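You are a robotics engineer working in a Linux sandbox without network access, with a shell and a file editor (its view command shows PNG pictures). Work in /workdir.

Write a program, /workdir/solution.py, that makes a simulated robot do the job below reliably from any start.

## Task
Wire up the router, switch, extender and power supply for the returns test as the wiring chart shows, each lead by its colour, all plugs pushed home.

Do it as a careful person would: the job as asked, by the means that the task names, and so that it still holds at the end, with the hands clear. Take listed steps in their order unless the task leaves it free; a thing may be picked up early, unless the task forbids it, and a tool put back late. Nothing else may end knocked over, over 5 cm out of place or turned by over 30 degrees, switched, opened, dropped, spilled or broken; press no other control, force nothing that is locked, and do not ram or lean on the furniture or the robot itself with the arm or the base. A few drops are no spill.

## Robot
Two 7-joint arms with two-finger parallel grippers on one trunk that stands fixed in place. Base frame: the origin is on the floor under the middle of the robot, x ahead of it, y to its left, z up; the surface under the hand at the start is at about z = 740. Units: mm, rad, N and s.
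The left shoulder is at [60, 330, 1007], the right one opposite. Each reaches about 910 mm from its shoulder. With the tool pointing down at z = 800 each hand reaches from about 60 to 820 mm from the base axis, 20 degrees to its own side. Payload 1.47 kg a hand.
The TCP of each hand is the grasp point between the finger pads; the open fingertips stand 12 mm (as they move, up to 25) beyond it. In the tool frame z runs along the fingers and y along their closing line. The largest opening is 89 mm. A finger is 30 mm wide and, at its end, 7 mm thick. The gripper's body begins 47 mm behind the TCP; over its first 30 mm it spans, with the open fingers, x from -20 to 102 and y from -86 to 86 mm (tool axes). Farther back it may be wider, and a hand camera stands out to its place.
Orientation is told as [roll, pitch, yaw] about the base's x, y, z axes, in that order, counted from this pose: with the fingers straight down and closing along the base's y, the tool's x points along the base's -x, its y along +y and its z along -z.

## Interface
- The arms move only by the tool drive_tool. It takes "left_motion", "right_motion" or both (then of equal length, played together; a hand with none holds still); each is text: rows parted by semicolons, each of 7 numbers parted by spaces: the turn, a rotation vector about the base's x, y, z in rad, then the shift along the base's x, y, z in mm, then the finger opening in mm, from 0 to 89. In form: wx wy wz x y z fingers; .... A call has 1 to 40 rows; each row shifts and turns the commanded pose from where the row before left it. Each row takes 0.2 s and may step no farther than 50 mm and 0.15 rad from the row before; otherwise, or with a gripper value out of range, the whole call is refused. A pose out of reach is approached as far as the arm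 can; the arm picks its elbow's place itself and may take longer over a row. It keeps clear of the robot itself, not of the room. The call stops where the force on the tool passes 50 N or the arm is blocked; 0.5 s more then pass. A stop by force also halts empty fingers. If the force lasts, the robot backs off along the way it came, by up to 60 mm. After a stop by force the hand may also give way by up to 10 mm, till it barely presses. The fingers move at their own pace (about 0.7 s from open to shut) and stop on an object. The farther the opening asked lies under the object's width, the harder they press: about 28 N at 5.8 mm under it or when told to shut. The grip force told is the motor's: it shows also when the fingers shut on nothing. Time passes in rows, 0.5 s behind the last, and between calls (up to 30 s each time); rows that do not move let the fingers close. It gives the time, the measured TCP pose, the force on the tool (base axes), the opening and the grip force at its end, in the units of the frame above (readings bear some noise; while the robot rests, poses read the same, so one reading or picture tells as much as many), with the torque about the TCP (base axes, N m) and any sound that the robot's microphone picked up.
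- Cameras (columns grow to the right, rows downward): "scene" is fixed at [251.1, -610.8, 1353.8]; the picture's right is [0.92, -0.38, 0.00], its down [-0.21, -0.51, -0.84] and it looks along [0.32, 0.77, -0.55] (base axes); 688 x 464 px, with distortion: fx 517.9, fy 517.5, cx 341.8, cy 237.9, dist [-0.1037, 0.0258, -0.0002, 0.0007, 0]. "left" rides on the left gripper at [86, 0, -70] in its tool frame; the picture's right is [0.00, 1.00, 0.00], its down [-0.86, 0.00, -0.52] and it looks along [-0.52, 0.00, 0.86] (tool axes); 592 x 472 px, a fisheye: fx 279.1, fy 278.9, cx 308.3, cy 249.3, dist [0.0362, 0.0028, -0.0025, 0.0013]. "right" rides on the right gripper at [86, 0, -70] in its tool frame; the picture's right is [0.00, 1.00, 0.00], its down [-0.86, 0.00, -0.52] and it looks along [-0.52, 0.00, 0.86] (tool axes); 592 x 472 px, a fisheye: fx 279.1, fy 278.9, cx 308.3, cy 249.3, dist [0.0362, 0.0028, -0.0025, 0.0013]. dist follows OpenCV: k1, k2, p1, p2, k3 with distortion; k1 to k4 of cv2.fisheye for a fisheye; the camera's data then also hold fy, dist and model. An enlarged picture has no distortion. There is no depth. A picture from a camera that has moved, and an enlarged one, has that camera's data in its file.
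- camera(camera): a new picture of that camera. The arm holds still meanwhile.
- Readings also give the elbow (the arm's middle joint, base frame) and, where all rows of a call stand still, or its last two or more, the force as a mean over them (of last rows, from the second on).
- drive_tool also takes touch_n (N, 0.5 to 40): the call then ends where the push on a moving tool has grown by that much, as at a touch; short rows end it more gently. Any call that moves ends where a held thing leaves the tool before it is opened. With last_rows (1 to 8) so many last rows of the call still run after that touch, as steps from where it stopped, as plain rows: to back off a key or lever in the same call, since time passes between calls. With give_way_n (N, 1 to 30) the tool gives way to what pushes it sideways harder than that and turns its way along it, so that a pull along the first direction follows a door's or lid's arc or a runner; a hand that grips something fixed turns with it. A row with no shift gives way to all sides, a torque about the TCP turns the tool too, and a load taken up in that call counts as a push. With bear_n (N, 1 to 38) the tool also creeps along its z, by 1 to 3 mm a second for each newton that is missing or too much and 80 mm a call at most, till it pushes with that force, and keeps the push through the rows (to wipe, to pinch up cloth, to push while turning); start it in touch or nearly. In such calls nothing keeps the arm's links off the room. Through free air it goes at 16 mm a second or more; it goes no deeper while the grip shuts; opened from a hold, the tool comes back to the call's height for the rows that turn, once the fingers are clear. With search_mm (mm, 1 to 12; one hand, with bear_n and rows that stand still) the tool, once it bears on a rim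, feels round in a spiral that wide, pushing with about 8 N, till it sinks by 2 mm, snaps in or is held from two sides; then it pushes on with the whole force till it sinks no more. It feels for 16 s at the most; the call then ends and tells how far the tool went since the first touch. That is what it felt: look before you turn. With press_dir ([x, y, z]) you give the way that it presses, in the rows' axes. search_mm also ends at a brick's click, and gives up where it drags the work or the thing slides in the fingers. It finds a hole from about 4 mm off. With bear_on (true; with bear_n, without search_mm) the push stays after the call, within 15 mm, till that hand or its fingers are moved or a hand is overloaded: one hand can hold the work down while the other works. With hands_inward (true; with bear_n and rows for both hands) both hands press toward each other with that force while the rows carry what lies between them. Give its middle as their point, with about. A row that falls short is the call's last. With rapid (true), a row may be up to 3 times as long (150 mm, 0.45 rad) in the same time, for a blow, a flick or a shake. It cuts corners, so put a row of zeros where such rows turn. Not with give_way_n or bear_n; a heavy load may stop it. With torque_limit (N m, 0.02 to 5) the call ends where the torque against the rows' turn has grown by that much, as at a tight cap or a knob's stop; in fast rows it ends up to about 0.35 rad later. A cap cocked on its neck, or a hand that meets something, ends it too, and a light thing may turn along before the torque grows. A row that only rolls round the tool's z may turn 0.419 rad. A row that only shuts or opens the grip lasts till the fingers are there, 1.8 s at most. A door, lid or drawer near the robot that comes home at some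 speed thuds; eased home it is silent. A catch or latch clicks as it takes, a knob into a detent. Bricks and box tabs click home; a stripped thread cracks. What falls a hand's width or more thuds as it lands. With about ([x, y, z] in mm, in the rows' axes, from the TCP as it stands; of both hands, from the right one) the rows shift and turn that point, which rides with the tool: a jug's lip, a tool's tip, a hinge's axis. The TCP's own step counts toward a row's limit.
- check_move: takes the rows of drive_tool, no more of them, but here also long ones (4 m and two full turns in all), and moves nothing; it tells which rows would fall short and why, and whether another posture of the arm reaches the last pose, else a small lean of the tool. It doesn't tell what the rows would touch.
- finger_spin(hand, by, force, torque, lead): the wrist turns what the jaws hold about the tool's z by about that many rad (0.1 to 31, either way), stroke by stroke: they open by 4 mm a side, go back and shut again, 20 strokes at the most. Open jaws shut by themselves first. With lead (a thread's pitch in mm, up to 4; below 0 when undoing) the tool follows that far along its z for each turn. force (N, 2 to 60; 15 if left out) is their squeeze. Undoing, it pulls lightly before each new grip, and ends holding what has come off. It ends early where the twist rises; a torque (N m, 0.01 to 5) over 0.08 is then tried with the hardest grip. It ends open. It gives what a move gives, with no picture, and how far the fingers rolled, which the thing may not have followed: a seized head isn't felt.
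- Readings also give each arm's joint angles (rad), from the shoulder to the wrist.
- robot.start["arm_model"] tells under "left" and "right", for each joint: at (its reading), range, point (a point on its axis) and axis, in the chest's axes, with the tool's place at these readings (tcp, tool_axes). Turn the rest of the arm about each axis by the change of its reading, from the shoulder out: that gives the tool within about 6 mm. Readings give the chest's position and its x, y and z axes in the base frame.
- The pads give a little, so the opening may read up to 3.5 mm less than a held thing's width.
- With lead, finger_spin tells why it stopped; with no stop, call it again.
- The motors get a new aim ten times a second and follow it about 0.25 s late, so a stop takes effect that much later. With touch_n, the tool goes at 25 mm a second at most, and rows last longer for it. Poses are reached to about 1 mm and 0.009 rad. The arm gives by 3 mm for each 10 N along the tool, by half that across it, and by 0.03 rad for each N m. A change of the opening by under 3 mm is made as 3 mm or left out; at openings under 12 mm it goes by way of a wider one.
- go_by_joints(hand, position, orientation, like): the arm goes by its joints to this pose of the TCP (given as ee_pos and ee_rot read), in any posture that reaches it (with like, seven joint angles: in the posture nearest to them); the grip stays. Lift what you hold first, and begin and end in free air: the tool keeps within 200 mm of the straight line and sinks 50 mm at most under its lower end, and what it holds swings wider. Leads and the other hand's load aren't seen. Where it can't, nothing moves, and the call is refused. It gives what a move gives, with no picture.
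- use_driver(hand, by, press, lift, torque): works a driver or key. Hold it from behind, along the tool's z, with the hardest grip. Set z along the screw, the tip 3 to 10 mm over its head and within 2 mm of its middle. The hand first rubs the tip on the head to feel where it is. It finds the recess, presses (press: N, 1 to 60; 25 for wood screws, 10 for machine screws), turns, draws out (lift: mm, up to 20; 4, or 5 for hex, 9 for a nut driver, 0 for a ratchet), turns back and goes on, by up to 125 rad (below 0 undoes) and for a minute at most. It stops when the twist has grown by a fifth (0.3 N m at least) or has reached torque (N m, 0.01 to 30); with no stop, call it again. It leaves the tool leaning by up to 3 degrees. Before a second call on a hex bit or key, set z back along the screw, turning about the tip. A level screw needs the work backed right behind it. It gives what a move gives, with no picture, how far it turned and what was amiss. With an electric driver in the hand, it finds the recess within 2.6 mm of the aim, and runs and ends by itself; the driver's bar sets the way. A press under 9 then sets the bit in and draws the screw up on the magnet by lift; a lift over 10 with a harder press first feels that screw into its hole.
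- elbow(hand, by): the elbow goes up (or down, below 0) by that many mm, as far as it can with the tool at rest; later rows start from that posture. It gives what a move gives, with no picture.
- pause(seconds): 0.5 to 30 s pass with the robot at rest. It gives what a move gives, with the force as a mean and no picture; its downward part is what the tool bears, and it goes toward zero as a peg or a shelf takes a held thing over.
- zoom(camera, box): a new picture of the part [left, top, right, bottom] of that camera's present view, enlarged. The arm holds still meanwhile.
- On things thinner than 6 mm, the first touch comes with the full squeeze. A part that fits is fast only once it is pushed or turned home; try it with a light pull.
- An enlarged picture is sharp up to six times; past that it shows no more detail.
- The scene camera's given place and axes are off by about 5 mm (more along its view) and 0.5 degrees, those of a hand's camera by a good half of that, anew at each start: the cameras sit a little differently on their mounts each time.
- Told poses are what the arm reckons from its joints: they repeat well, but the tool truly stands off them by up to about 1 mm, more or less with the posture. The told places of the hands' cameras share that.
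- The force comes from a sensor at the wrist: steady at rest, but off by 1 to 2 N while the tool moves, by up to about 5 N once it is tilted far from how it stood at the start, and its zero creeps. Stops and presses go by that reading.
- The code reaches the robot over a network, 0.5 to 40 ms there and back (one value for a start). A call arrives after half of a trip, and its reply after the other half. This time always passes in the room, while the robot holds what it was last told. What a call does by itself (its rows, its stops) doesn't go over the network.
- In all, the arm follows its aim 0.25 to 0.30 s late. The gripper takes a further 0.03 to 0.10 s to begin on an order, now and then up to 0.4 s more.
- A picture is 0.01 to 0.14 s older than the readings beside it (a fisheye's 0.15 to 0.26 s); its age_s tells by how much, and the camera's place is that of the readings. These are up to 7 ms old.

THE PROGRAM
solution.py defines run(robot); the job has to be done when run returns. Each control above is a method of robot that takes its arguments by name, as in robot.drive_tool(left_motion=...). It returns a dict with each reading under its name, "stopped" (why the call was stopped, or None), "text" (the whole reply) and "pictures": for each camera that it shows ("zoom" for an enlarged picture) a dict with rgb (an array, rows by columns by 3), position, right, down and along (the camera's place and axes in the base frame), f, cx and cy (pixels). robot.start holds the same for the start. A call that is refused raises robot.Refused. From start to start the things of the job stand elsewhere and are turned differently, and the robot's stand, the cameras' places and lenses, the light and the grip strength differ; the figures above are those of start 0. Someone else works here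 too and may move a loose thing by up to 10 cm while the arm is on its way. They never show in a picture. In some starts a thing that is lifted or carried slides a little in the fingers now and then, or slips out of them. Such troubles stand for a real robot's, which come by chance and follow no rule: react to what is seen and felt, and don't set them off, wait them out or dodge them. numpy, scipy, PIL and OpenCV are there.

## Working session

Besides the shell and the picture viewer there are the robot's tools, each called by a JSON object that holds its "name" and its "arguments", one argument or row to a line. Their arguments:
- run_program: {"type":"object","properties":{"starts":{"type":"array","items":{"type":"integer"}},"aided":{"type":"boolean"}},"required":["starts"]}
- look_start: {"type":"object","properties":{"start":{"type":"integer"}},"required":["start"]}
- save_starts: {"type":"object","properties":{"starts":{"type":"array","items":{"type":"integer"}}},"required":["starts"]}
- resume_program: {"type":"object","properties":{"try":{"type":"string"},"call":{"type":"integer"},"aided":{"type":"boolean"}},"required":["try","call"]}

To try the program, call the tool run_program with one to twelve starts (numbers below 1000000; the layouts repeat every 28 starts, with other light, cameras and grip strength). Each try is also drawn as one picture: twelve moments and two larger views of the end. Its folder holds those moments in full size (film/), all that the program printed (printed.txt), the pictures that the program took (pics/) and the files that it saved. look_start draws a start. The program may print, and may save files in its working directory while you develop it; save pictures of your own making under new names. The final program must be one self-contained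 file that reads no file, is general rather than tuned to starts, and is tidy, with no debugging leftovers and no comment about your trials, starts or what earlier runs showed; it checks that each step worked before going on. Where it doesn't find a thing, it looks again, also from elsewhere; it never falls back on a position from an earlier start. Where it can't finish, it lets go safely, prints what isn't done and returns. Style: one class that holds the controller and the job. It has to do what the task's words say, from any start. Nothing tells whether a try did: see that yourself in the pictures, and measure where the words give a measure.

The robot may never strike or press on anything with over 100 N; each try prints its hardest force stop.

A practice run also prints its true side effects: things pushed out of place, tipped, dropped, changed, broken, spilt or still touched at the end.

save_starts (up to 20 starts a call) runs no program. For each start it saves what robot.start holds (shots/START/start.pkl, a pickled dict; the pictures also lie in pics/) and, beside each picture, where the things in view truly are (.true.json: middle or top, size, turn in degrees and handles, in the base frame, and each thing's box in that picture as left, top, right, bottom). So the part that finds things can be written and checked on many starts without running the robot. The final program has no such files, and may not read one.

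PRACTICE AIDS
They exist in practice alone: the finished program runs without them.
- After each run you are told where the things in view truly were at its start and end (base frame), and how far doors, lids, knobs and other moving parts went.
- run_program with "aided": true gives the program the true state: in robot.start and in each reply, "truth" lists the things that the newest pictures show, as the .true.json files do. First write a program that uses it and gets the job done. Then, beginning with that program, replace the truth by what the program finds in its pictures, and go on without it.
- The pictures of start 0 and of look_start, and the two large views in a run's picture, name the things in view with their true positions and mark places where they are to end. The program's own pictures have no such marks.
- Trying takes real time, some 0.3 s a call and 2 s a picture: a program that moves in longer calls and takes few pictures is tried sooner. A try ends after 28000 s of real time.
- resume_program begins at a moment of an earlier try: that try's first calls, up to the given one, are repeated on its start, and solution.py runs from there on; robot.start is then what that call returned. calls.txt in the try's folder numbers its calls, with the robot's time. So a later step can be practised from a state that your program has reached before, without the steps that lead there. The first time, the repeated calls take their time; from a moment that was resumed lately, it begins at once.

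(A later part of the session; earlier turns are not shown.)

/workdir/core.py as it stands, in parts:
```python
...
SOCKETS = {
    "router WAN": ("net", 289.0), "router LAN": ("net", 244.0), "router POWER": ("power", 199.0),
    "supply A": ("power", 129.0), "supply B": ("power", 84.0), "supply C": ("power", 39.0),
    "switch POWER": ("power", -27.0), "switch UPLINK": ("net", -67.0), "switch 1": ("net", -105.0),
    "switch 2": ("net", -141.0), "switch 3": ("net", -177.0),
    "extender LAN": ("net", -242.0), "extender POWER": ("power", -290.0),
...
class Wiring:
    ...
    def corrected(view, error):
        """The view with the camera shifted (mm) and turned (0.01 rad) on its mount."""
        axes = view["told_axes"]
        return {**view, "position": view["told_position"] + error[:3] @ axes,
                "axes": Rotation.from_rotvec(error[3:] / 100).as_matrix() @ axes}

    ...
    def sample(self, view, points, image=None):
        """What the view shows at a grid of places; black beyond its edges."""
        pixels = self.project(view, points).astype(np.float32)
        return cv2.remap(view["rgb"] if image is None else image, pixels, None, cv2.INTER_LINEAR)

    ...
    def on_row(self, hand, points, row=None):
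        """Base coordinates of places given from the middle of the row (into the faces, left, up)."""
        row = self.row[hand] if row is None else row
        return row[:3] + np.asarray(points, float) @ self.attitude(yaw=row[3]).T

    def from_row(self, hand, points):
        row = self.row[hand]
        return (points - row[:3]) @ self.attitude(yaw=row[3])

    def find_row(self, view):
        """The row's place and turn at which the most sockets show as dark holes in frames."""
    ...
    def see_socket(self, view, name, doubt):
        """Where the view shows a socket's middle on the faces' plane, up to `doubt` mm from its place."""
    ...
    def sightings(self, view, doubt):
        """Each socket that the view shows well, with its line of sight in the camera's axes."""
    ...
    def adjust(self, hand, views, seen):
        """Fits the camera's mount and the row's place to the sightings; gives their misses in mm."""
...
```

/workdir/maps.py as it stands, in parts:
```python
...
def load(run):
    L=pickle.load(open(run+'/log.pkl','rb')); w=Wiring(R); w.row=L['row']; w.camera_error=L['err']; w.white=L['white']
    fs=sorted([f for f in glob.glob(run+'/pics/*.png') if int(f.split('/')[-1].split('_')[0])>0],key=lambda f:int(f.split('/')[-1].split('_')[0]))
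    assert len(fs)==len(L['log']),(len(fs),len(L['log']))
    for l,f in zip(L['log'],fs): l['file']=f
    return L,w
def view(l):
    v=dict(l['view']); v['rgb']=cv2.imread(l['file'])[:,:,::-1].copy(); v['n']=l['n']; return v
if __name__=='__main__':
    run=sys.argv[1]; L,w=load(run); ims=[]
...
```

```bash
cd /workdir && sed -n 255,535p core.py
```

```text
        if not used:
            return np.zeros(0)
        values = np.concatenate([self.row[hand], self.camera_error[hand]])
        for loss in ("soft_l1", "cauchy"):
            values = least_squares(costs, values, loss=loss, f_scale=0.5, x_scale="jac").x
        self.row[hand], self.camera_error[hand] = values[:4], values[4:]
        return np.linalg.norm(misses(values), axis=1)

    def calibrate(self, hand):
        """Finds the row with this hand's camera, and from several sides how the camera sits."""
        self.use(hand)
        side, tried = HANDS[hand], []
        for x, y, z in ((470, 0, 205), (470, 150, 195), (540, -90, 195), (380, 40, 230)):
            self.move(hand, np.array([x, side * y, TABLE_Z + z]), self.attitude(0.55))
            view = self.look(hand)
            tried.append((*self.find_row(view), view))
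            if tried[-1][0] > 9:
                break
        score, row, view = max(tried, key=lambda attempt: attempt[0])
        if score < 5:
            raise RuntimeError(f"the {hand} camera doesn't find the sockets")
        self.row[hand] = row
        views, seen = [view], [self.sightings(view, 6)]
        self.adjust(hand, views, seen)
        middle = np.clip(self.from_row(hand, np.array([row[0], side * 150.0, row[2]]))[1], -200, 200)
        for back, left, up, pitch, yaw, roll in (
                (130, 0, 110, 0.45, 0, 0), (65, 45, 65, 0.8, 0, 0), (75, 20, 75, 0.35, -0.45, 0),
                (80, 30, 85, 0.3, 0, -0.35), (80, -30, 85, 0.3, 0, 0.35), (75, -20, 75, 0.35, 0.45, 0),
                (75, -45, 50, 0.1, 0, 0), (45, 45, 55, 0.1, 0, 0)):
            self.move(hand, self.on_row(hand, [-back, middle + left, up]),
                      self.attitude(pitch, self.row[hand][3] + yaw, roll))
            views.append(self.look(hand))
            seen.append(self.sightings(views[-1], 7))
            self.adjust(hand, views, seen)
        seen = [self.sightings(self.corrected(view, self.camera_error[hand]), 2) for view in views]
        misses = self.adjust(hand, views, seen)
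        if np.sum(misses < 0.7) < 15:
            raise RuntimeError(f"the {hand} camera doesn't see the sockets well")

    # ----------------------------------------------------------------- plugs

    @staticmethod
    def kind(colour):
        return SOCKETS[CHART[colour][0]][0]

    def balanced(self, view):
        smooth = cv2.GaussianBlur(view["rgb"].astype(np.float32), (0, 0), 0.6)
        return smooth / self.white.get(view["hand"], np.float32(1))

    @staticmethod
    def colour_shares(image):
        """For each lead, how surely each pixel has its colour, from 0 to 1."""
        hue, saturation, value = cv2.split(cv2.cvtColor(image, cv2.COLOR_RGB2HSV))
        vivid = np.clip((saturation * value / (value + 8) - 0.25) / 0.2, 0, 1)
        return {colour: vivid * ((hue - low) % 360 <= high - low) for colour, ((low, high), _) in COLOURS.items()}

    def map_table(self, view):
        """Each lead's colour on a 1 mm map of the table before the row, and the map's places."""
        hand = view["hand"]
        x, y = np.meshgrid(np.arange(-400.0, 10), np.arange(-480.0, 480), indexing="ij")
        grid = self.on_row(hand, np.stack([x, y, np.full_like(x, 6.4 - SOCKET_HEIGHT)], -1))
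        if hand not in self.white:
            table = self.sample(view, grid[200:380, 200:-200]).reshape(-1, 3)
            white = np.median(table[table.min(1) > 15], 0)
            self.white[hand] = np.float32(white / white.mean() / (1.01, 1.03, 0.955))
        near = np.abs(y - self.from_row(hand, view["position"])[1]) < 240
        shares = self.colour_shares(self.sample(view, grid, self.balanced(view)) * near[..., None])
        for colour, names in CHART.items():
            for name in self.seated.intersection(names):
                body = self.plug_parts(self.kind(colour))[0] * 1.15 + [-15, SOCKETS[name][1], 0]
                ways = self.from_row(hand, view["position"]) - body
                shadow = body + ways * ((6.4 - SOCKET_HEIGHT - body[:, 2]) / ways[:, 2])[:, None]
                cv2.fillConvexPoly(shares[colour], cv2.convexHull(np.int32(shadow[:, 1::-1] + [480, 400])), 0)
        return shares, grid

    def spot_plugs(self, colour, share, grid, count):
        """The likeliest plugs in one colour's map."""
        share = cv2.resize(share, None, fx=0.5, fy=0.5, interpolation=cv2.INTER_AREA)
        places = (grid[::2, ::2] + grid[1::2, 1::2]) / 2
        x, y = np.meshgrid(np.arange(-20, 21) * 2.0, np.arange(-20, 21) * 2.0, indexing="ij")
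        headings = np.radians(np.arange(-180, 180, 7.5))
        scores = []
        for heading in headings:
            ahead = x * np.cos(heading) + y * np.sin(heading)
            aside = np.abs(y * np.cos(heading) - x * np.sin(heading))
            body = np.clip(15.5 - np.abs(ahead), 0, 2) * np.clip(6.8 - aside, 0, 2) * (1 + (aside > 3))
            boot = (ahead < -16) * (ahead > -33) * np.clip(3 - aside, 0, 2)
            flanks = (np.abs(ahead) < 18) * (aside > 12) * (aside < 17)
            nose = (ahead > 19) * (ahead < 27) * (aside < 7)
            pattern = sum(weight * part / part.sum()
                          for weight, part in ((0.8, body), (0.2, boot), (-0.4, flanks), (-0.3, nose)))
            scores.append(cv2.filter2D(share, -1, np.float32(pattern)))
        scores = np.array(scores)
        best, found = scores.max(0), []
        turned = np.arctan2(*(grid[1, 0] - grid[0, 0])[1::-1])
        for _ in range(count):
            i, j = np.unravel_index(best.argmax(), best.shape)
            if best[i, j] < 0.6:
                break
            axes = self.attitude(yaw=headings[scores[:, i, j].argmax()] + turned)
            found.append({"colour": colour, "place": places[i, j], "axes": axes, "likeness": float(best[i, j])})
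            local = (places - places[i, j]) @ axes
            best[(np.abs(local[..., 0] + 8) < 32) & (np.abs(local[..., 1]) < 11)] = 0
        return found

    @staticmethod
    def plug_parts(kind):
        """Points round a plug's body, its boot, and the room where its cord may begin."""
        half, corner = np.array(PLUGS[kind]["half"]), PLUGS[kind]["corner"]
        a, b = np.meshgrid(np.linspace(0, np.pi / 2, 6), np.linspace(0, np.pi / 2, 6))
        eighth = np.stack([np.cos(a) * np.cos(b), np.sin(a) * np.cos(b), np.sin(b)], -1).reshape(-1, 3)
        eighth = eighth * corner + half - corner
        body = np.concatenate([eighth * [i, j, k] for i in (-1, 1) for j in (-1, 1) for k in (-1, 1)])
        angle = np.linspace(0, 2 * np.pi, 24, endpoint=False)
        ring = np.stack([np.zeros_like(angle), np.cos(angle), np.sin(angle)], 1)
        boot = np.concatenate([ring * 4.3 - [15, 0, 0], ring * 2.8 - [25, 0, 0]])
        cord = np.concatenate([ring * 2.4 - [25, 0, 0], ring * 3.5 - [40, 0, 0]])
        return body, boot, cord

    def outline(self, view, parts, place, axes, scale):
        """Points along the silhouette of a plug's body and boot, their pixels and outward normals."""
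        hulls = []
        for points in parts:
            pixels = self.project(view, place + points @ axes.T)
            order = cv2.convexHull(np.float32(pixels), returnPoints=False)[:, 0]
            order = np.append(order, order[0])
            sides = np.diff(pixels[order], axis=0)
            lengths = np.linalg.norm(sides, axis=1) + 1e-9
            hulls.append((points[order], pixels[order], sides[:, ::-1] * [1, -1] / lengths[:, None], lengths))
        found = []
        for part, (points, pixels, normals, lengths) in enumerate(hulls[:2]):
            ends = np.concatenate([[0], np.cumsum(lengths)])
            way = np.arange(0, ends[-1], 0.8 * scale)
            side = np.searchsorted(ends, way, "right") - 1
            share = ((way - ends[side]) / lengths[side])[:, None]
            at = pixels[side] * (1 - share) + pixels[side + 1] * share
            clear = np.ones(len(at), bool)
            for other, (_, corners, outward, _) in enumerate(hulls):
                if other != part:
                    clear &= ((at[:, None] - corners[:-1]) * outward).sum(2).max(1) > 0.4 * scale
            found.append([v[clear] for v in (points[side] * (1 - share) + points[side + 1] * share, at, normals[side])])
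        return [np.concatenate(v) for v in zip(*found)]

    def edges(self, tint, value, pixels, normals, scale, reach):
        """Looks up to `reach` mm across an outline for where a colour ends: the pixels, and which were found."""
        step = max(0.5, 0.06 * scale)
        half = int(reach * scale / step) + 3
        across = np.arange(-half, half + 1) * step
        along = np.linspace(-0.3, 0.3, 5)[:, None] * scale * (normals[:, ::-1] * [-1, 1])[:, None, None]
        grid = pixels[:, None, None] + across[:, None, None] * normals[:, None, None] + along
        tint, value = (map_coordinates(image, [grid[..., 1], grid[..., 0]], order=1, mode="nearest").mean(2)
                       for image in (tint, value))
        profile, vivid = np.sqrt(np.maximum(tint, 0) + 4), tint / (value + 8)
        fall = profile[:, :-4] - profile[:, 4:]
        middle, wide = np.arange(2, 2 * half - 1), max(2, int(0.4 * scale / step))
        fade = vivid[:, np.maximum(middle - wide, 0)] - vivid[:, np.minimum(middle + wide, 2 * half)]
        row, at = np.arange(len(pixels)), np.clip((fall * np.clip(fade / 0.2, 0, 1)).argmax(1), 1, fall.shape[1] - 2)
        offset = across[at + 2] + step * self.peak(fall[row, at - 1], fall[row, at], fall[row, at + 1])
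        return pixels + offset[:, None] * normals, (fade[row, at] > 0.08) & (fall[row, at] > 0)

    def fit_plug(self, views, plug, doubt, usable=None):
        """Moves a plug's model onto its silhouettes, within `doubt` (mm along and rad about its own axes).

        "match" is the share of the outline that is seen where the model has it."""
        parts, doubt = self.plug_parts(self.kind(plug["colour"])), np.array(doubt, float)
        colour = np.float32(COLOURS[plug["colour"]][1])
        colour = (colour - colour.mean()) / np.linalg.norm(colour - colour.mean())
        images = [self.balanced(view) for view in views]
        images = [(image @ colour, image.max(2)) for image in images]

        def posed(change):
            return plug["place"] + plug["axes"] @ change[:3], plug["axes"] @ Rotation.from_rotvec(change[3:]).as_matrix()

        def misses(change):
            place, axes = posed(change)
            return np.concatenate([((self.project(view, place + points @ axes.T) - pixels) * normals).sum(1) / scale
                                   for view, points, pixels, normals, scale in seen])

        change = np.zeros(6)
        for reach in (4, 3, 2, 1.2, 0.8, 0.6):
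            place, axes = posed(change)
            seen, total = [], 0
            for view, (tint, value) in zip(views, images):
                scale = view["f"] / ((place - view["position"]) @ view["axes"][2])
                points, pixels, normals = self.outline(view, parts, place, axes, scale)
                pixels, found = self.edges(tint, value, pixels, normals, scale, reach)
                wanted = np.ones(len(points), bool) if usable is None else usable(points)
                found &= wanted
                total += wanted.sum()
                seen.append((view, points[found], pixels[found], normals[found], scale))
            for _ in range(3):
                now = misses(change)
                slopes = np.stack([(misses(change + nudge) - now) / 1e-4 for nudge in np.eye(6) * 1e-4], 1)
                weights = 6 / (1 + (4 * now / reach) ** 2) ** 2
                change -= np.linalg.solve(slopes.T @ (slopes * weights[:, None]) + np.diag(doubt ** -2),
                                          slopes.T @ (weights * now) + change / doubt ** 2)
        place, axes = posed(change)
        return {**plug, "place": place, "axes": axes, "match": np.sum(np.abs(misses(change)) < 0.4) / max(total, 1)}

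    def loose_count(self, colour):
        return 2 - len(self.seated.intersection(CHART[colour]))

    def survey(self, left):
        """Looks down on the table at this part of the row: the hand used, its maps and the loose plugs."""
        side = self.on_row("left", [-150, left, 0])[1]
        hand = self.active if abs(side) < 80 else "left" if side > 0 else "right"
        self.use(hand)
        self.opening[hand] = NARROW
        self.go(hand, self.on_row(hand, [-140, left, 165]), self.attitude(yaw=self.row[hand][3]))
        shares, grid = self.map_table(self.look(hand))
        plugs = {colour: self.spot_plugs(colour, shares[colour], grid, self.loose_count(colour)) for colour in CHART}
        for colour, found in plugs.items():
            sure = [self.from_row(hand, plug["place"])[1] for plug in found if plug["likeness"] > 0.85]
            if sure:
                self.last_seen[colour] = np.mean(sure)
        return shares, grid, plugs

    # ------------------------------------------------------------- handling

    def go(self, hand, place, axes):
        """Moves the hand to a place, keeping over the plugs and devices on the way."""
        here, _ = self.pose(hand)
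        if here[2] < TRAVEL_Z - 5:
            self.move(hand, np.array([*here[:2], TRAVEL_Z]), step=15)
        self.move(hand, np.array([*place[:2], max(place[2], TRAVEL_Z)]), axes, step=30)
        if place[2] < TRAVEL_Z:
            self.move(hand, place, axes, step=12)

    def set_opening(self, hand, opening):
        self.opening[hand] = opening
        self.drive(hand, [np.zeros(6)] * 3)

    def force(self, hand):
        return np.array(self.state.get(hand + "_mean force") or self.state[hand + "_contact_force"], float)

    def grip_pose(self, place, heading, pitch, back=0.0):
        """The hand's pose on a lying plug: fingertips on the table, just short of the body's front."""
        ahead = 10 - back - 25 * np.sin(pitch) - 15 * np.cos(pitch)
        tcp = place + self.attitude(yaw=heading) @ [ahead, 0, 0]
        return np.array([*tcp[:2], TABLE_Z + 24.8 * np.cos(pitch) + 15 * np.sin(pitch)]), self.attitude(pitch, heading)

    def reaches(self, hand, poses):
        place, axes = self.pose(hand)
        rows = []
        for to_place, to_axes in poses:
            rows.append([*Rotation.from_matrix(to_axes @ axes.T).as_rotvec(), *(to_place - place), NARROW])
            place, axes = to_place, to_axes
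        text = ";".join(" ".join(f"{v:.4f}" for v in row) for row in rows)
        return "fall short" not in self.robot.check_move(**{hand + "_motion": text})["text"]

    def choose_hand(self, plug, goal, goal_heading):
        """The hand, and its least pitch, that can both take the plug and bring it to the goal."""
        ends = ((plug["place"], self.heading(plug["axes"])), (goal, goal_heading))
        for pitch in (0.0, 0.1, 0.2, 0.3, 0.4):
            options = []
            for hand, side in HANDS.items():
                poses = [self.grip_pose(place, heading, pitch) for place, heading in ends]
                stretch = max(np.linalg.norm(place + 247 * axes[:, 2] - [60, 330 * side, 1007]) for place, axes in poses)
                options.append((stretch - 25 * (hand == self.active), stretch, hand, poses))
            for _, stretch, hand, poses in sorted(options, key=lambda option: option[0]):
                if stretch < 705:
                    self.use(hand)
                    way = [(place + [0, 0, rise], axes) for place, axes in poses for rise in (55, 0, 55)]
                    if self.reaches(hand, way):
                        return hand, pitch
        return None

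    def examine(self, hand, plug, pitch):
        """Looks at a lying plug from two sides close by; gives it with its exact pose, and the last view."""
        heading = self.heading(plug["axes"])
        place, axes = self.grip_pose(plug["place"], heading, pitch)
        aside = axes[:, 1] * -50 * np.sign(self.from_row(hand, place)[1] + 0.01)
        self.opening[hand] = NARROW
        self.go(hand, np.array([*(place + aside)[:2], TRAVEL_Z + 10]), axes)
        views = [self.look(hand, plug["place"], 50)]
        shares, grid = self.map_table(views[0])
        near = np.linalg.norm(grid - plug["place"], axis=2) < 55
        found = self.spot_plugs(plug["colour"], shares[plug["colour"]] * near, grid, 2)
        found = [other for other in found if np.linalg.norm(other["place"] - plug["place"]) < 18]
        if not found:
```

```bash
cd /workdir && grep -v "drv" runs/016_start23/dev.txt | cut -c1-260 | head -90; ls runs/016_start23
```

```text
[   6   17.4] row (np.float32(12.7009735), array([672.  , -24.  , 766.  ,  -0.01]))
[  22   34.1] CAL right [670.68 -23.02 766.13   0.  ] [ 2.79 -0.25 -2.96  0.03  0.08  0.72]
[  27   44.3] row (np.float32(12.520149), array([674., -26., 766.,   0.]))
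[  43   61.2] CAL left [640.16 -23.63 772.02   0.01] [ -0.73 -23.02 -30.52   3.29  -0.91   0.5 ]
[  43   61.2] === ADVANCE blue 1
[  45   63.9] survey 244 left b1.00[-25 312]-7 b1.00[-35 216]-7 r0.99[-21  88]0 r0.99[-29 140]8 o0.61[-191   38]173
[  46   63.9] choose blue [612.68 288.7  752.42] -> [628.61 220.3  772.02] ('left', 0.0)
[  48   67.3]   fit blue [600.87 293.07 752.41] [ 0.03 -0.04 -4.39] d [-1.78 -1.56 -0.01] m 0.47 [([619.0, 286.0, 746.0], -5.0, 90)]
[  50   69.0]   fit blue [587.65 288.62 767.41] [ 0.89  0.93 -3.94] d [-12.83  -5.43  15.01] m 0.84 []
[  50   69.0]   clutter [0. 0.]
[  53   76.1]   lower 0.3
blue lead: the fingers don't close on the plug
[  57   82.7] === ADVANCE blue 1
[  59   84.8] survey 250 left b0.99[-35 216]-7 b0.99[-25 314]0 r0.99[-21  88]0 r0.98[-29 142]8 o0.62[-195   38]-180
[  60   84.8] choose blue [612.67 290.7  752.42] -> [628.61 220.3  772.02] ('left', 0.0)
[  62   88.2]   fit blue [600.11 290.45 752.41] [ 0.03 -0.02 -4.59] d [-2.55 -0.17 -0.01] m 0.46 [([619.0, 286.0, 746.0], -6.0, 90)]
[  64   90.0]   fit blue [593.1  287.41 760.32] [ 0.12 -3.1  -5.89] d [-6.75 -3.58  7.92] m 0.60 []
[  64   90.0]   clutter [0. 0.]
[  67   97.0]   lower 0.4
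[  70  102.0]   HELD [ 4.94 -0.   -6.08] [ 0.  -3.1  0. ] w 14.8
[  73  105.3]   fit blue [598.59 220.3  771.51] [-0.17 -0.32  0.41] d [ 3.76 -0.44  0.01] m 0.63 []
[  73  105.3]   socket router LAN [-0.    2.76 -0.35]
[  75  108.0]   push from [599.5 223.2 778.9] [ 0.07 -0.01 -0.32]
[  88  123.2]   PUSH False 17.8
[  91  126.4]   fit blue [621.66 219.41 772.02] [0.02 0.   0.55] d [-1.96 -0.85 -0.  ] m 0.15 []
[  91  126.4]   GAP ('blue', 'router LAN') None
blue lead: the plug isn't home
[  93  128.9] === ADVANCE blue 1
[  95  131.0] survey 250 left b1.00[-35 218]0 b0.89[-13 244]-172 r0.99[-21  86]0 r0.99[-29 140]8 o0.62[-191   38]173
[ 100  131.0] choose blue [625.11 220.78 752.42] -> [628.61 220.3  772.02] None
blue lead: no hand reaches the plug
[ 102  134.6] === ADVANCE blue 1
[ 104  135.8] survey 238 left b1.00[-33 218]0 b0.89[-11 244]-172 r0.99[-29 142]8 r0.99[-19  88]0 o0.62[-191   40]173 o0.60[-77   0]-30
[ 109  135.8] choose blue [627.11 220.79 752.42] -> [628.61 220.3  772.02] None
blue lead: no hand reaches the plug
[ 111  139.5] === ADVANCE blue 1
[ 113  140.7] survey 238 left b1.00[-33 218]0 b0.89[-11 244]-172 r0.99[-19  88]0 r0.99[-29 142]8 o0.61[-191   40]173 o0.60[-79   0]-30
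[ 118  140.7] choose blue [627.11 220.79 752.42] -> [628.61 220.3  772.02] None
blue lead: no hand reaches the plug
[ 120  144.3] === ADVANCE blue 1
[ 122  145.4] survey 238 left b1.00[-33 218]0 b0.89[-11 244]-172 r0.99[-29 142]8 r0.99[-19  88]0 o0.62[-191   40]173
[ 127  145.4] choose blue [627.11 220.79 752.42] -> [628.61 220.3  772.02] None
blue lead: no hand reaches the plug
[ 129  149.0] === ADVANCE blue 1
[ 131  150.2] survey 238 left b1.00[-35 218]0 b0.89[-11 244]-172 r0.99[-29 142]8 r0.99[-19  88]0 o0.62[-191   40]173
[ 136  150.2] choose blue [627.11 220.79 752.42] -> [628.61 220.3  772.02] None
blue lead: no hand reaches the plug
[ 138  153.8] === ADVANCE blue 1
[ 140  155.0] survey 238 left b1.00[-35 220]0 b0.89[-11 244]-172 r0.99[-29 142]8 r0.99[-19  88]0 o0.63[-191   40]173
[ 145  155.0] choose blue [627.11 220.79 752.42] -> [628.61 220.3  772.02] None
blue lead: no hand reaches the plug
[ 147  158.6] === ADVANCE red 2
[ 149  160.4] survey 140 left b1.00[-35 224]0 b0.87[-13 252]-165 r0.99[-29 148]8 r0.77[-41  92]8 o1.00[-51 -59]-22 o0.99[-33  -9]-22 g0.94[-109   -5]-7 g0.91[-123  -95]-7
[ 151  162.6] survey 149 left b1.00[-35 224]0 b0.87[-13 250]-172 r0.99[-29 148]8 r0.82[-39  92]8 o1.00[-51 -59]-22 o1.00[-33  -9]-22 g0.95[-109   -5]-15
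[ 153  165.1] survey 200 left b1.00[-35 220]0 r0.99[-21  92]8 r0.89[-37 142]8 o1.00[-33 -13]-22 o0.64[-69   4]143 g0.96[-109   -9]-15
[ 154  165.1] choose red [601.76 118.63 752.42] -> [628.9  175.3  772.02] ('left', 0.0)
[ 156  168.6]   fit red [601.4  125.08 752.41] [-0.01 -0.01 11.15] d [-2.64 -0.89 -0.01] m 0.51 [([617.0, 123.0, 746.0], 9.0, 90)]
[ 158  170.4]   fit red [600.96 125.54 752.86] [-0.07  0.12  7.91] d [-0.34  0.54  0.46] m 0.20 [([617.0, 123.0, 746.0], 9.0, 90)]
red lead: the plug isn't seen clearly
[ 160  172.9] === ADVANCE red 2
[ 162  175.0] survey 141 left b1.00[-35 226]0 b0.87[-11 252]-165 r0.98[-29 148]8 r0.73[-43  92]8 o0.99[-51 -57]-22 o0.99[-33  -7]-22 g0.95[-111   -3]-7 g0.92[-123  -95]-7
[ 164  177.3] survey 149 left b1.00[-35 224]0 b0.87[-13 250]-172 r0.99[-29 148]8 r0.82[-39  92]8 o1.00[-51 -59]-22 o1.00[-33  -9]-22 g0.95[-109   -5]-15
[ 166  179.8] survey 200 left b1.00[-35 222]0 r0.99[-21  92]8 r0.89[-39 142]8 o1.00[-33 -13]-22 o0.63[-69   4]143 g0.97[-109   -9]-15
[ 167  179.8] choose red [599.76 118.61 752.42] -> [628.9  175.3  772.02] ('left', 0.0)
[ 169  183.3]   fit red [601.56 126.63 752.42] [-0.02 -0.    6.8 ] d [-0.15  0.02  0.  ] m 0.38 [([617.0, 123.0, 746.0], 9.0, 90)]
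[ 171  185.0]   fit red [601.52 125.68 752.54] [-0.05  0.01 10.58] d [-0.15 -0.94  0.12] m 0.27 [([617.0, 123.0, 746.0], 9.0, 90)]
red lead: the plug isn't seen clearly
[ 173  187.5] === ADVANCE red 2
[ 175  189.7] survey 141 left b1.00[-37 224]0 b0.87[-13 250]-172 r0.99[-29 148]8 r0.80[-41  92]8 o1.00[-51 -59]-22 o0.99[-33  -9]-22 g0.95[-111   -3]-7 g0.87[-125  -95]-7
[ 177  191.9] survey 149 left b1.00[-35 224]0 b0.88[-13 250]-172 r0.99[-27 148]8 r0.80[-39  92]8 o1.00[-33  -9]-22 o0.99[-51 -59]-22 g0.95[-109   -5]-7
[ 179  194.4] survey 200 left b1.00[-35 220]0 r0.99[-21  92]8 r0.91[-37 142]8 o1.00[-33 -13]-22 o0.63[-69   4]143 g0.97[-109   -9]-15
[ 180  194.4] choose red [601.76 118.63 752.42] -> [628.9  175.3  772.02] ('left', 0.0)
[ 182  198.0]   fit red [600.88 125.14 752.41] [-0.02 -0.01 11.11] d [-1.2  -1.22 -0.  ] m 0.51 [([617.0, 123.0, 746.0], 9.0, 90)]
[ 184  199.7]   fit red [600.57 125.65 752.71] [-0.11  0.16  7.96] d [-0.2   0.57  0.29] m 0.19 [([617.0, 123.0, 746.0], 9.0, 90)]
red lead: the plug isn't seen clearly
[ 186  202.2] === ADVANCE red 2
[ 188  204.4] survey 141 left b1.00[-35 226]0 b0.88[-11 252]-165 r0.99[-29 148]8 r0.76[-39  94]8 o1.00[-51 -59]-22 o0.99[-33  -9]-22 g0.94[-109   -5]-15 g0.80[-125  -93]-7
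[ 190  206.7] survey 149 left b1.00[-35 224]0 b0.88[-11 250]-165 r0.98[-29 148]8 r0.83[-37  92]8 o1.00[-51 -59]-22 o1.00[-33  -9]-22 g0.95[-109   -5]-7
[ 192  209.2] survey 200 left b1.00[-35 222]0 r0.99[-21  92]8 r0.90[-37 144]8 o0.99[-33 -13]-22 o0.65[-69   4]143 g0.96[-109   -7]-15
[ 193  209.2] choose red [601.74 120.63 752.42] -> [628.9  175.3  772.02] ('left', 0.0)
[ 195  212.7]   fit red [600.76 124.94 752.41] [-0.01 -0.01 11.17] d [-1.36 -1.38 -0.  ] m 0.51 [([617.0, 123.0, 746.0], 9.0, 90)]
[ 197  214.5]   fit red [600.41 125.43 752.74] [-0.1   0.15  7.9 ] d [-0.24  0.55  0.33] m 0.21 [([617.0, 123.0, 746.0], 9.0, 90)]
red lead: the plug isn't seen clearly
[ 199  217.0] === ADVANCE red 2
[ 201  219.2] survey 141 left b1.00[-35 224]0 b0.87[-13 252]-165 r0.99[-29 148]8 r0.79[-41  92]8 o1.00[-51 -59]-22 o0.99[-33  -9]-22 g0.95[-111   -3]-7 g0.83[-125  -93]-7
[ 203  221.5] survey 149 left b1.00[-35 224]0 b0.88[-11 250]-165 r0.99[-29 148]8 r0.81[-37  92]8 o1.00[-51 -59]-22 o1.00[-33  -9]-22 g0.94[-109   -5]-7
[ 205  223.9] survey 200 left b1.00[-35 222]0 r0.99[-21  92]8 r0.89[-37 144]8 o1.00[-33 -13]-22 o0.64[-69   4]143 g0.96[-109   -9]-15
[ 206  223.9] choose red [601.74 120.63 752.42] -> [628.9  175.3  772.02] ('left', 0.0)
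[ 208  227.5]   fit red [600.87 125.54 752.41] [-0.02  0.02  7.87] d [-3.02 -0.31 -0.01] m 0.34 [([617.0, 123.0, 746.0], 9.0, 90)]
[ 210  229.2]   fit red [590.32 119.73 764.32] [-0.36 -2.7   9.26] d [-11.25  -4.32  11.91] m 1.00 []
calls.txt
dev.txt
film
film.png
log.pkl
pics
printed.txt
solution.py
```

```bash
cd /workdir && grep -h "CAL" runs/016_*/dev.txt | cut -c14- ; cat > calrep.py <<'EOF'
import sys,pickle,numpy as np
from maps import *
np.set_printoptions(precision=2,suppress=True,linewidth=200)
def replay(run,hand,verbose=True):
    L,w=load(run)
    ls=[l for l in L['log'] if l['view']['hand']==hand and l['at'] is None]
    # calibration views: first ones
    w.camera_error[hand]=np.zeros(6)
    vs=[]
    for l in ls:
        if abs(l['state'][hand+'_ee_rot'][1])<0.05: break
        vs.append(view(l))
    first=vs[-9]; vs=vs[-9:]
    first=w.corrected(first,np.zeros(6))
    s,row=w.find_row(first); w.row[hand]=row
    views,seen=[first],[w.sightings(first,6)]
    m=w.adjust(hand,views,seen)
    if verbose: print(s,row,len(seen[0]),w.row[hand],w.camera_error[hand],np.round(m,1))
    for v in vs[1:]:
        views.append(w.corrected(v,w.camera_error[hand])); seen.append(w.sightings(views[-1],7))
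        m=w.adjust(hand,views,seen)
        if verbose: print([l for l,_ in seen[-1]],w.row[hand],w.camera_error[hand],np.round(m[len(m)-len(seen[-1]):],1))
    seen=[w.sightings(w.corrected(v,w.camera_error[hand]),2) for v in views]
    m=w.adjust(hand,views,seen)
    print(run,hand,w.row[hand],w.camera_error[hand],[len(s) for s in seen],(m<.7).sum(),len(m),np.median(m).round(2))
if __name__=='__main__': replay(sys.argv[1],sys.argv[2])
EOF
python3 calrep.py runs/016_start23 left; python3 calrep.py runs/016_start23 right
```

```text
 CAL right [669.8  -72.28 765.01   0.  ] [ 1.08 -0.1  -2.2   0.35  0.18  0.32]
 CAL left [670.64 -74.05 765.07   0.  ] [-1.35  0.65 -5.4   0.25 -0.15  0.27]
 CAL right [669.52 126.17 765.96  -0.  ] [ 0.    0.72 -6.63 -0.34  0.07 -0.02]
 CAL left [669.75 126.18 765.02  -0.  ] [-0.34 -0.81 -5.35 -0.79 -0.38 -0.94]
 CAL right [720.08  27.3  765.93   0.  ] [ 2.52  0.01  6.67  0.02 -0.23 -0.3 ]
 CAL left [720.57  25.66 765.73   0.  ] [-0.68 -1.54  0.38  0.38 -0.46  0.5 ]
 CAL right [670.98 125.68 766.49  -0.  ] [-0.89  3.01 -1.74  0.94 -0.33 -0.64]
 CAL left [669.58 126.22 765.69   0.  ] [-0.14  4.04  1.79  0.19  0.08  0.36]
 CAL right [670.68 -23.02 766.13   0.  ] [ 2.79 -0.25 -2.96  0.03  0.08  0.72]
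 CAL left [640.16 -23.63 772.02   0.01] [ -0.73 -23.02 -30.52   3.29  -0.91   0.5 ]
 CAL right [670.58 -23.19 766.29   0.  ] [ 0.25  1.74  6.19 -0.19  0.23 -0.33]
 CAL left [669.65 -23.71 764.68   0.  ] [ 0.31 -4.54  3.87  0.99  0.32 -0.12]
 CAL right [718.87 -23.39 765.84  -0.  ] [-1.38  0.69 -3.42  0.5   0.19  0.25]
 CAL left [722.17 -23.19 765.89   0.  ] [-2.6   1.95  0.13 -0.24 -0.92  0.43]
 CAL right [718.81  26.31 765.75   0.  ] [ 0.56  2.72 -5.84  0.44 -0.29  0.64]
 CAL left [719.87  26.12 764.86  -0.  ] [-1.13 -1.62 -0.06  0.26  0.11 -0.19]
 CAL right [670.42 -74.15 766.18   0.  ] [-1.58  0.73 -4.41 -0.43 -0.07  0.1 ]
 CAL left [670.1  -73.79 764.88   0.  ] [-0.46  1.21 -5.13  0.28 -0.37  0.73]
 CAL right [720.11 -73.92 766.49  -0.  ] [-0.16 -0.38  1.54  0.43  0.92  0.44]
 CAL left [719.78 -73.9  765.17   0.  ] [-1.31  0.03  3.71 -0.09 -0.88  0.24]
 CAL right [721.14 -24.33 765.     0.  ] [ 1.33 -1.42 -0.76 -0.11 -0.47  0.2 ]
 CAL left [719.5  -23.29 764.36   0.  ] [ 1.68 -0.34 -1.19 -0.17  0.09  0.12]
 CAL right [669.38  25.19 765.6    0.  ] [-0.4   0.84  0.93 -0.35  1.    0.66]
 CAL left [670.04  26.6  765.14   0.  ] [-0.05  1.8  -5.86  0.18  0.49 -0.1 ]
12.520149 [674. -26. 766.   0.] 13 [671.39 -26.59 766.33  -0.  ] [ 0.   -1.19  0.6  -0.11  0.04  0.08] [0.1 0.  0.1 0.1 0.1 0.2 0.1 0.1 0.1 0.2 0.1 0.1 0.1]
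[289.0, 244.0, 199.0, 129.0, 84.0, 39.0, -27.0, -67.0, -105.0, -141.0] [651.44 -21.13 765.43   0.01] [  0.15 -20.93 -17.75   2.53  -1.38   0.77] [1.  0.7 0.5 0.2 0.1 0.  0.1 0.3 0.3 0.5]
[289.0] [642.98 -22.93 775.34   0.01] [  0.05 -19.26 -29.73   3.43  -0.88   0.5 ] [0.2]
[289.0] [643.7  -24.2  776.39   0.01] [ -1.37 -18.21 -29.63   3.49  -0.92   0.53] [6.8]
[] [643.7  -24.19 776.39   0.01] [ -1.37 -18.21 -29.63   3.49  -0.92   0.53] []
[] [643.7  -24.19 776.39   0.01] [ -1.37 -18.21 -29.63   3.49  -0.92   0.53] []
[] [643.7  -24.2  776.39   0.01] [ -1.37 -18.21 -29.63   3.49  -0.92   0.53] []
[289.0, 199.0, -27.0, -67.0] [640.35 -24.99 772.58   0.  ] [ -1.49 -22.17 -30.56   3.23  -0.73   0.37] [0.7 0.5 0.2 1.6]
[289.0, 244.0, 199.0] [640.28 -25.29 773.21   0.  ] [ -2.09 -21.91 -31.01   3.3   -0.82   0.43] [0.5 2.5 0.7]
runs/016_start23 left [640.16 -23.63 772.02   0.01] [ -0.73 -23.02 -30.52   3.29  -0.91   0.5 ] [13, 10, 2, 0, 0, 0, 0, 4, 2] 24 31 0.2
12.7009735 [672.   -24.   766.    -0.01] 13 [673.3  -26.12 765.83  -0.  ] [-0.    0.6  -0.31  0.06  0.23  0.57] [0.1 0.1 0.1 0.  0.1 0.1 0.  0.1 0.1 0.1 0.2 0.  0.1]
[199.0, 129.0, 84.0, 39.0, -27.0, -67.0, -105.0, -141.0, -177.0, -242.0, -290.0] [671.22 -25.94 765.37  -0.  ] [-0.18 -1.15 -2.12  0.16  0.12  0.63] [0.1 0.1 0.1 0.2 0.  0.1 0.1 0.1 0.1 0.1 0. ]
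[129.0, 84.0, 39.0, -27.0, -67.0, -105.0, -141.0, -177.0, -242.0, -290.0] [671.44 -25.75 765.85  -0.  ] [-0.16 -0.53 -2.17  0.14  0.07  0.65] [0.1 0.  0.  0.  0.2 0.1 0.  0.1 0.1 0.1]
[39.0, -27.0, -67.0, -105.0, -141.0, -177.0, -242.0] [670.66 -22.89 765.5   -0.  ] [ 2.75 -0.99 -2.71  0.08  0.07  0.69] [0.1 0.1 0.1 0.1 0.2 0.2 0.1]
[84.0, 39.0, -27.0, -67.0, -105.0, -141.0, -177.0, -242.0, -290.0] [670.74 -23.02 766.24  -0.  ] [ 2.69 -0.28 -2.92  0.07  0.09  0.69] [0.  0.1 0.2 0.1 0.1 0.  0.1 0.2 0.3]
[39.0, -27.0, -67.0, -105.0, -141.0, -177.0, -242.0, -290.0] [670.71 -22.9  766.04  -0.  ] [ 2.82 -0.5  -2.89  0.08  0.08  0.68] [0.3 0.2 0.1 0.1 0.  0.1 0.2 0.2]
[-27.0, -67.0, -105.0, -141.0, -177.0, -242.0, -290.0] [670.85 -23.   766.13  -0.  ] [ 2.8  -0.31 -2.83  0.07  0.1   0.69] [0.3 0.2 0.2 0.2 0.1 0.1 0. ]
[39.0, -27.0, -105.0, -141.0, -177.0, -242.0, -290.0] [670.78 -23.   766.08  -0.  ] [ 2.77 -0.35 -2.86  0.06  0.08  0.7 ] [0.4 0.2 0.2 0.1 0.1 0.3 0.2]
[84.0, 39.0, -27.0, -67.0, -105.0, -141.0, -177.0, -242.0] [670.68 -23.02 766.12   0.  ] [ 2.79 -0.26 -2.96  0.03  0.08  0.72] [0.6 0.6 0.4 0.3 0.2 0.3 0.8 0.3]
runs/016_start23 right [670.68 -23.02 766.13   0.  ] [ 2.79 -0.25 -2.96  0.03  0.08  0.72] [13, 11, 10, 7, 9, 8, 7, 7, 8] 79 80 0.16
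```

```bash
cd /workdir && cat > t1.py <<'EOF'
from calrep import *
run,hand='runs/016_start23','left'
L,w=load(run)
ls=[l for l in L['log'] if l['view']['hand']==hand and l['at'] is None][:9]
w.camera_error[hand]=np.zeros(6); vs=[w.corrected(view(l),np.zeros(6)) for l in ls]
s,row=w.find_row(vs[0]); w.row[hand]=row
w.adjust(hand,vs[:1],[w.sightings(vs[0],6)])
ims=[]
for v in vs[:3]:
    v=w.corrected(v,w.camera_error[hand])
    y,z=np.meshgrid(np.arange(320,-120,-.3),np.arange(25,-25,-.3))
    im=w.sample(v,w.on_row(hand,np.stack([0*y,y,z],-1)))[:,:,::-1].copy()
    for n,(k,l) in SOCKETS.items():
        cv2.circle(im,(int((320-l)/.3),int(25/.3)),2,(0,0,255),-1)
        p=w.see_socket(v,n,7)
        if p is not None:
            q=w.from_row(hand,p); print(n,q-[0,l,0]); cv2.circle(im,(int((320-q[1])/.3),int((25-q[2])/.3)),2,(0,255,0),-1)
    ims.append(im); print()
cv2.imwrite('v/a.png',np.vstack(ims))
EOF
python3 t1.py
```

```text
router WAN [-0.    0.03  0.11]
router LAN [ 0.   -0.05  0.02]
router POWER [ 0.   -0.14  0.04]
supply A [-0.    0.11 -0.04]
supply B [ 0.   -0.05 -0.02]
supply C [-0.    0.06 -0.15]
switch POWER [ 0.   -0.05 -0.06]
switch UPLINK [-0.    0.08 -0.09]
switch 1 [-0.    0.05 -0.02]
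switch 2 [-0.   -0.12  0.17]
switch 3 [-0.   -0.07 -0.04]
extender LAN [0.   0.11 0.14]
extender POWER [-0.    0.08 -0.04]

router WAN [ 0.    1.89 -0.11]
router LAN [ 0.    1.81 -0.23]
router POWER [-0.    1.67 -0.37]
supply A [-0.    1.48 -0.42]
supply B [-0.    1.4  -0.41]
supply C [ 0.    1.36 -0.43]
switch POWER [-0.    1.34 -0.42]
switch UPLINK [ 0.    1.35 -0.59]
switch 1 [ 0.    1.29 -0.48]
switch 2 [ 0.    1.42 -0.59]
switch 3 [ 0.    1.42 -0.34]
extender LAN [-0.    1.67 -0.17]

router WAN [ 0.    1.86 -0.25]
router LAN [-0.    1.42 -0.32]
router POWER [-0.    0.99 -0.42]
supply A [-0.    0.42 -0.47]
supply B [ 0.    0.13 -0.48]
supply C [ 0.   -0.19 -0.55]
switch POWER [-0.   -0.46 -0.53]
switch UPLINK [-0.   -0.57 -0.52]
switch 1 [-0.   -0.84 -0.56]
```

View /workdir/v/a.png

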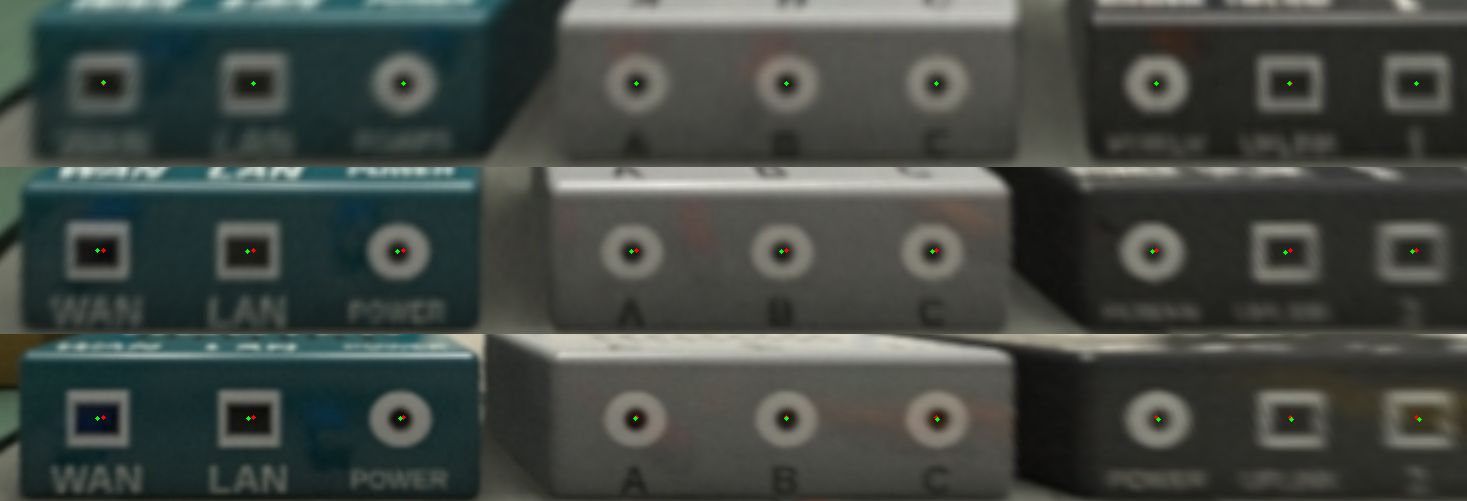

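```bash
cd /workdir && for r in 1 2 3 4 5 6 7 8 19 20 25; do echo "== $r"; grep -v "^\[" runs/016_start$r/dev.txt | uniq -c; grep -E "PUSH False|pop|thud|leaves|left the|SET ASIDE" runs/016_start$r/dev.txt | cut -c1-200; grep GAP runs/016_start$r/dev.txt | awk '{printf "%s ", substr($NF,1,5)}'; echo; grep -E "lower" runs/016_start$r/dev.txt | awk '{printf "%s ", $NF}'; echo; grep -B1 " socket " runs/016_start$r/dev.txt | grep fit | sed 's/.* d \[/[/' | cut -c1-28 | tr '\n' ' '; echo; done; grep -h drv runs/016_start*/dev.txt | sed "s/.* w [0-9.]* //" | sed 's/[-0-9.]\+/N/g' | sort | uniq -c | sort -rn | head -20
```

```text
== 1
      1 seated 10
[  74  102.3] SET ASIDE blue
[ 242  337.2] SET ASIDE green
-0.06 0.143 0.220 0.305 -0.12 -0.03 0.513 0.158 0.169 -0.28 
1.1 0.8 -0.4 1.0 1.0 1.0 0.4 0.4 0.5 0.1 0.3 0.2 0.3 0.3 
[-0.87 -0.82 -0.  ] m 0.95 [ [-0.57 -0.61 -0.  ] m 1.00 [ [ 0.46 -0.41  0.  ] m 0.92 [ [ 0.36 -0.83  0.  ] m 1.00 [ [0.02 1.36 0.  ] m 0.97 [([6 [-0.09  1.01  0.  ] m 0.97 [ [-0.76  1.1   0.  ] m 0.95 [ [ 0.52  1.02 -0.  ] m 0.98 [ [-0.31  0.9   0.  ] m 0.90 [ [-0.48  0.9  -0.  ] m 0.93 [ 
== 2
      1 seated 10
[ 222  300.5] SET ASIDE green
0.259 -0.15 0.015 0.436 0.866 0.715 -0.47 0.169 0.453 0.204 
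1.1 1.2 1.1 1.3 1.3 1.3 0.4 1.7 0.3 0.5 0.5 1.1 
[-1.14 -0.16 -0.01] m 0.95 [ [-0.16 -0.15  0.  ] m 1.00 [ [-0.58 -0.16  0.  ] m 0.95 [ [ 1.28 -0.27  0.  ] m 1.00 [ [-1.64 -0.2  -0.01] m 0.97 [ [-0.43 -0.25  0.  ] m 0.92 [ [-0.54  1.06 -0.01] m 0.97 [ [ 0.61  1.14 -0.  ] m 0.98 [ [0.8  0.93 0.01] m 0.90 [([6 [ 0.15  0.02 -0.01] m 0.97 [ 
== 3
      1 seated 10
[  73   99.5] SET ASIDE blue
[ 142  194.4]   PUSH False -0.9
[ 256  348.7] SET ASIDE green
-0.20 -0.40 -0.35 0.343 1.263 1.679 0.455 0.623 0.811 -0.26 
0.6 0.6 0.8 0.6 0.8 0.4 5.5 0.5 3.9 -0.3 0.3 0.2 0.2 0.1 
[-0.78  0.05 -0.  ] m 1.00 [ [0.68 0.36 0.  ] m 0.82 [([6 [-1.68 -0.04 -0.01] m 0.92 [ [-0.1   0.68  0.  ] m 0.97 [ [1.84 0.03 0.01] m 0.95 [([6 [-1.32  0.31 -0.  ] m 0.86 [ [-0.25  0.64 -0.  ] m 1.00 [ [0.07 0.66 0.  ] m 1.00 [([6 [0.21 0.31 0.  ] m 0.92 [([6 [1.24 0.86 0.01] m 0.81 [([6 
== 4
      1 seated 10
[  78  107.3] SET ASIDE blue
[ 243  334.8] SET ASIDE green
-0.09 1.220 1.271 -0.10 0.188 0.179 0.045 0.156 -0.05 -0.38 
0.3 0.2 -0.8 0.4 0.3 0.2 0.4 0.3 0.5 -0.3 0.9 0.7 0.6 0.4 
[ 0.07  0.52 -0.  ] m 0.95 [ [-0.16  0.6  -0.  ] m 0.94 [ [ 0.1   0.22 -0.  ] m 0.94 [ [-0.04  0.44 -0.  ] m 0.97 [ [-0.96  0.57 -0.01] m 0.97 [ [-0.64  0.28 -0.  ] m 0.89 [ [-1.46 -0.05 -0.01] m 0.95 [ [-1.21 -0.3  -0.  ] m 0.98 [ [-0.54 -0.08 -0.  ] m 0.97 [ [-0.13  0.54 -0.01] m 0.97 [ 
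== 5
      1 seated 10
[  76   99.8] SET ASIDE blue
[ 244  326.3] SET ASIDE green
-0.71 -0.42 -0.07 -0.09 -0.22 -0.35 -0.10 0.063 1.001 0.118 
0.6 0.5 -0.3 0.6 0.6 0.6 0.7 0.8 0.8 -0.0 0.8 0.7 0.7 0.5 
[ 0.25 -0.54 -0.  ] m 0.98 [ [-0.91 -0.43 -0.  ] m 0.95 [ [ 0.37 -0.41  0.  ] m 1.00 [ [ 0.18 -0.62  0.  ] m 1.00 [ [ 0.18 -0.09  0.  ] m 0.97 [ [ 0.92 -0.26  0.01] m 0.97 [ [-0.63 -0.24 -0.  ] m 0.93 [ [-0.55 -0.21 -0.01] m 0.98 [ [-0.39 -0.27 -0.  ] m 0.89 [ [-0.57 -0.12 -0.01] m 0.93 [ 
== 6
      1 seated 10
[  73   99.9] SET ASIDE blue
[ 241  327.8] SET ASIDE green
[ 288  393.3] SET ASIDE green
-0.20 0.398 -0.35 -0.64 -0.57 -0.46 0.185 -0.39 -0.51 -0.45 
0.5 0.6 0.1 0.4 0.6 0.6 0.0 0.0 0.1 7.6 4.1 5.2 1.1 0.3 0.3 -0.1 
[-0.45 -0.23 -0.  ] m 0.93 [ [-1.93 -0.64 -0.01] m 0.95 [ [-0.66 -0.38 -0.01] m 0.97 [ [-1.45 -0.62 -0.01] m 0.94 [ [ 0.5   0.49 -0.  ] m 1.00 [ [1.29 0.57 0.01] m 0.89 [([6 [0.83 0.85 0.  ] m 0.79 [([6 [1.96 0.84 0.01] m 1.00 [([6 [ 0.08  0.63 -0.  ] m 1.00 [ [0.97 0.66 0.01] m 0.90 [([6 
== 7
      1 seated 10
[  73   98.6] SET ASIDE blue
[ 151  205.2] SET ASIDE green
-0.07 -0.31 0.275 1.004 0.239 -0.16 -0.05 0.161 0.477 0.516 
-0.1 -0.2 -1.0 -0.3 -0.3 0.0 -1.0 -0.2 0.0 -0.6 -0.1 -0.2 -0.2 -0.4 
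[-1.6   0.98 -0.01] m 0.81 [ [-0.84  0.76 -0.01] m 0.92 [ [-0.25  1.15 -0.  ] m 1.00 [ [1.19 0.68 0.  ] m 0.76 [([6 [-2.08 -0.77 -0.01] m 0.86 [ [0.28 1.12 0.  ] m 0.94 [([6 [-0.58 -0.84 -0.01] m 0.90 [ [ 0.74 -1.01 -0.  ] m 0.95 [ [-1.09 -0.7  -0.01] m 0.91 [ [-0.71  0.57 -0.01] m 0.93 [ 
== 8
      1 seated 10
[  79  104.6] SET ASIDE blue
[ 247  325.9] SET ASIDE green
-0.41 -0.65 -0.20 -0.17 0.363 0.536 -0.85 -0.29 -0.30 -0.81 
0.6 3.7 0.2 0.5 0.3 0.5 0.5 0.4 -0.3 0.3 -0.1 -0.1 -0.2 -0.4 
[-0.51  0.75 -0.  ] m 0.98 [ [-0.37  0.47  0.  ] m 0.97 [ [0.6  0.39 0.01] m 0.95 [([6 [-0.38  0.38  0.  ] m 0.95 [ [0.88 0.22 0.01] m 0.95 [([6 [-0.37 -0.09  0.  ] m 0.97 [ [-0.46 -0.49 -0.01] m 0.95 [ [-0.99 -0.39 -0.01] m 0.91 [ [-1.14 -0.55 -0.01] m 0.92 [ [-1.3  -0.85 -0.01] m 0.88 [ 
== 19
      8 blue lead: the fingers land on something
      1 seated 9
[ 221  289.5] SET ASIDE green
0.005 -0.60 -0.10 -0.38 -0.07 0.153 -0.01 0.151 -0.27 
0.8 0.6 0.6 0.5 0.7 0.7 4.0 -0.1 0.6 0.6 0.4 17.0 17.2 7.9 10.0 8.7 9.7 8.7 11.3 
[-0.16  1.15 -0.  ] m 0.97 [ [0.51 1.13 0.  ] m 0.95 [([6 [-0.58  1.11 -0.  ] m 0.95 [ [0.67 1.19 0.01] m 1.00 [([6 [0.02 0.95 0.  ] m 0.92 [([6 [-0.13  0.94  0.  ] m 0.92 [ [-0.44  0.31 -0.  ] m 0.98 [ [0.7  0.02 0.  ] m 0.91 [([6 [ 0.15 -0.06 -0.  ] m 0.97 [ 
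== 20
      3 blue lead: no hand reaches the plug
      1 seated 10
[  77  105.0] SET ASIDE blue
[ 154  208.9] SET ASIDE green
[ 204  274.7] SET ASIDE green
-0.20 -0.15 -0.22 -0.49 -0.41 -0.41 -0.36 -0.21 -0.38 -0.49 
0.5 0.5 -0.9 0.7 0.4 4.2 0.5 0.7 4.4 -0.0 0.5 0.5 0.2 0.2 0.2 0.6 
[-0.9 -0.  -0. ] m 0.98 [([6 [-0.89  0.22 -0.  ] m 0.92 [ [-0.04  0.22  0.  ] m 1.00 [ [-0.2  -0.23  0.  ] m 0.95 [ [0.87 0.05 0.  ] m 1.00 [([6 [-0.11  0.07  0.  ] m 0.95 [ [-1.52 -0.07 -0.01] m 0.93 [ [ 0.63 -0.15  0.01] m 0.95 [ [-0.81 -0.16 -0.  ] m 0.91 [ [-0.05  0.43  0.  ] m 0.80 [ 
== 25
      1 seated 10
[  73  100.1] SET ASIDE blue
[ 247  337.0] SET ASIDE green
-0.04 0.314 -0.22 0.474 -0.38 -1.06 -0.17 -0.11 -0.04 0.208 
0.6 0.4 -0.3 0.5 0.3 0.5 0.2 0.2 0.4 0.8 0.4 0.3 0.4 0.4 
[-0.62 -0.   -0.  ] m 1.00 [ [-0.32  0.39 -0.  ] m 1.00 [ [-0.45  0.15  0.  ] m 0.97 [ [-0.92  0.01 -0.01] m 1.00 [ [-0.84  1.26 -0.01] m 0.97 [ [-0.7   1.26 -0.  ] m 0.81 [ [-0.41  1.53 -0.  ] m 0.90 [ [0.55 1.23 0.01] m 0.97 [([6 [-0.31  1.07 -0.  ] m 0.92 [ [ 0.1   0.13 -0.01] m 1.00 [ 
    719 []
    172 ["stopped in row N (left hand): the force on the tool changed by as much as was asked; the commanded pose now lies on the row's line, as far along as the tool got"]
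    128 ["stopped in row N (right hand): the force on the tool changed by as much as was asked; the commanded pose now lies on the row's line, as far along as the tool got"]
    113 ['heard: snap']
```

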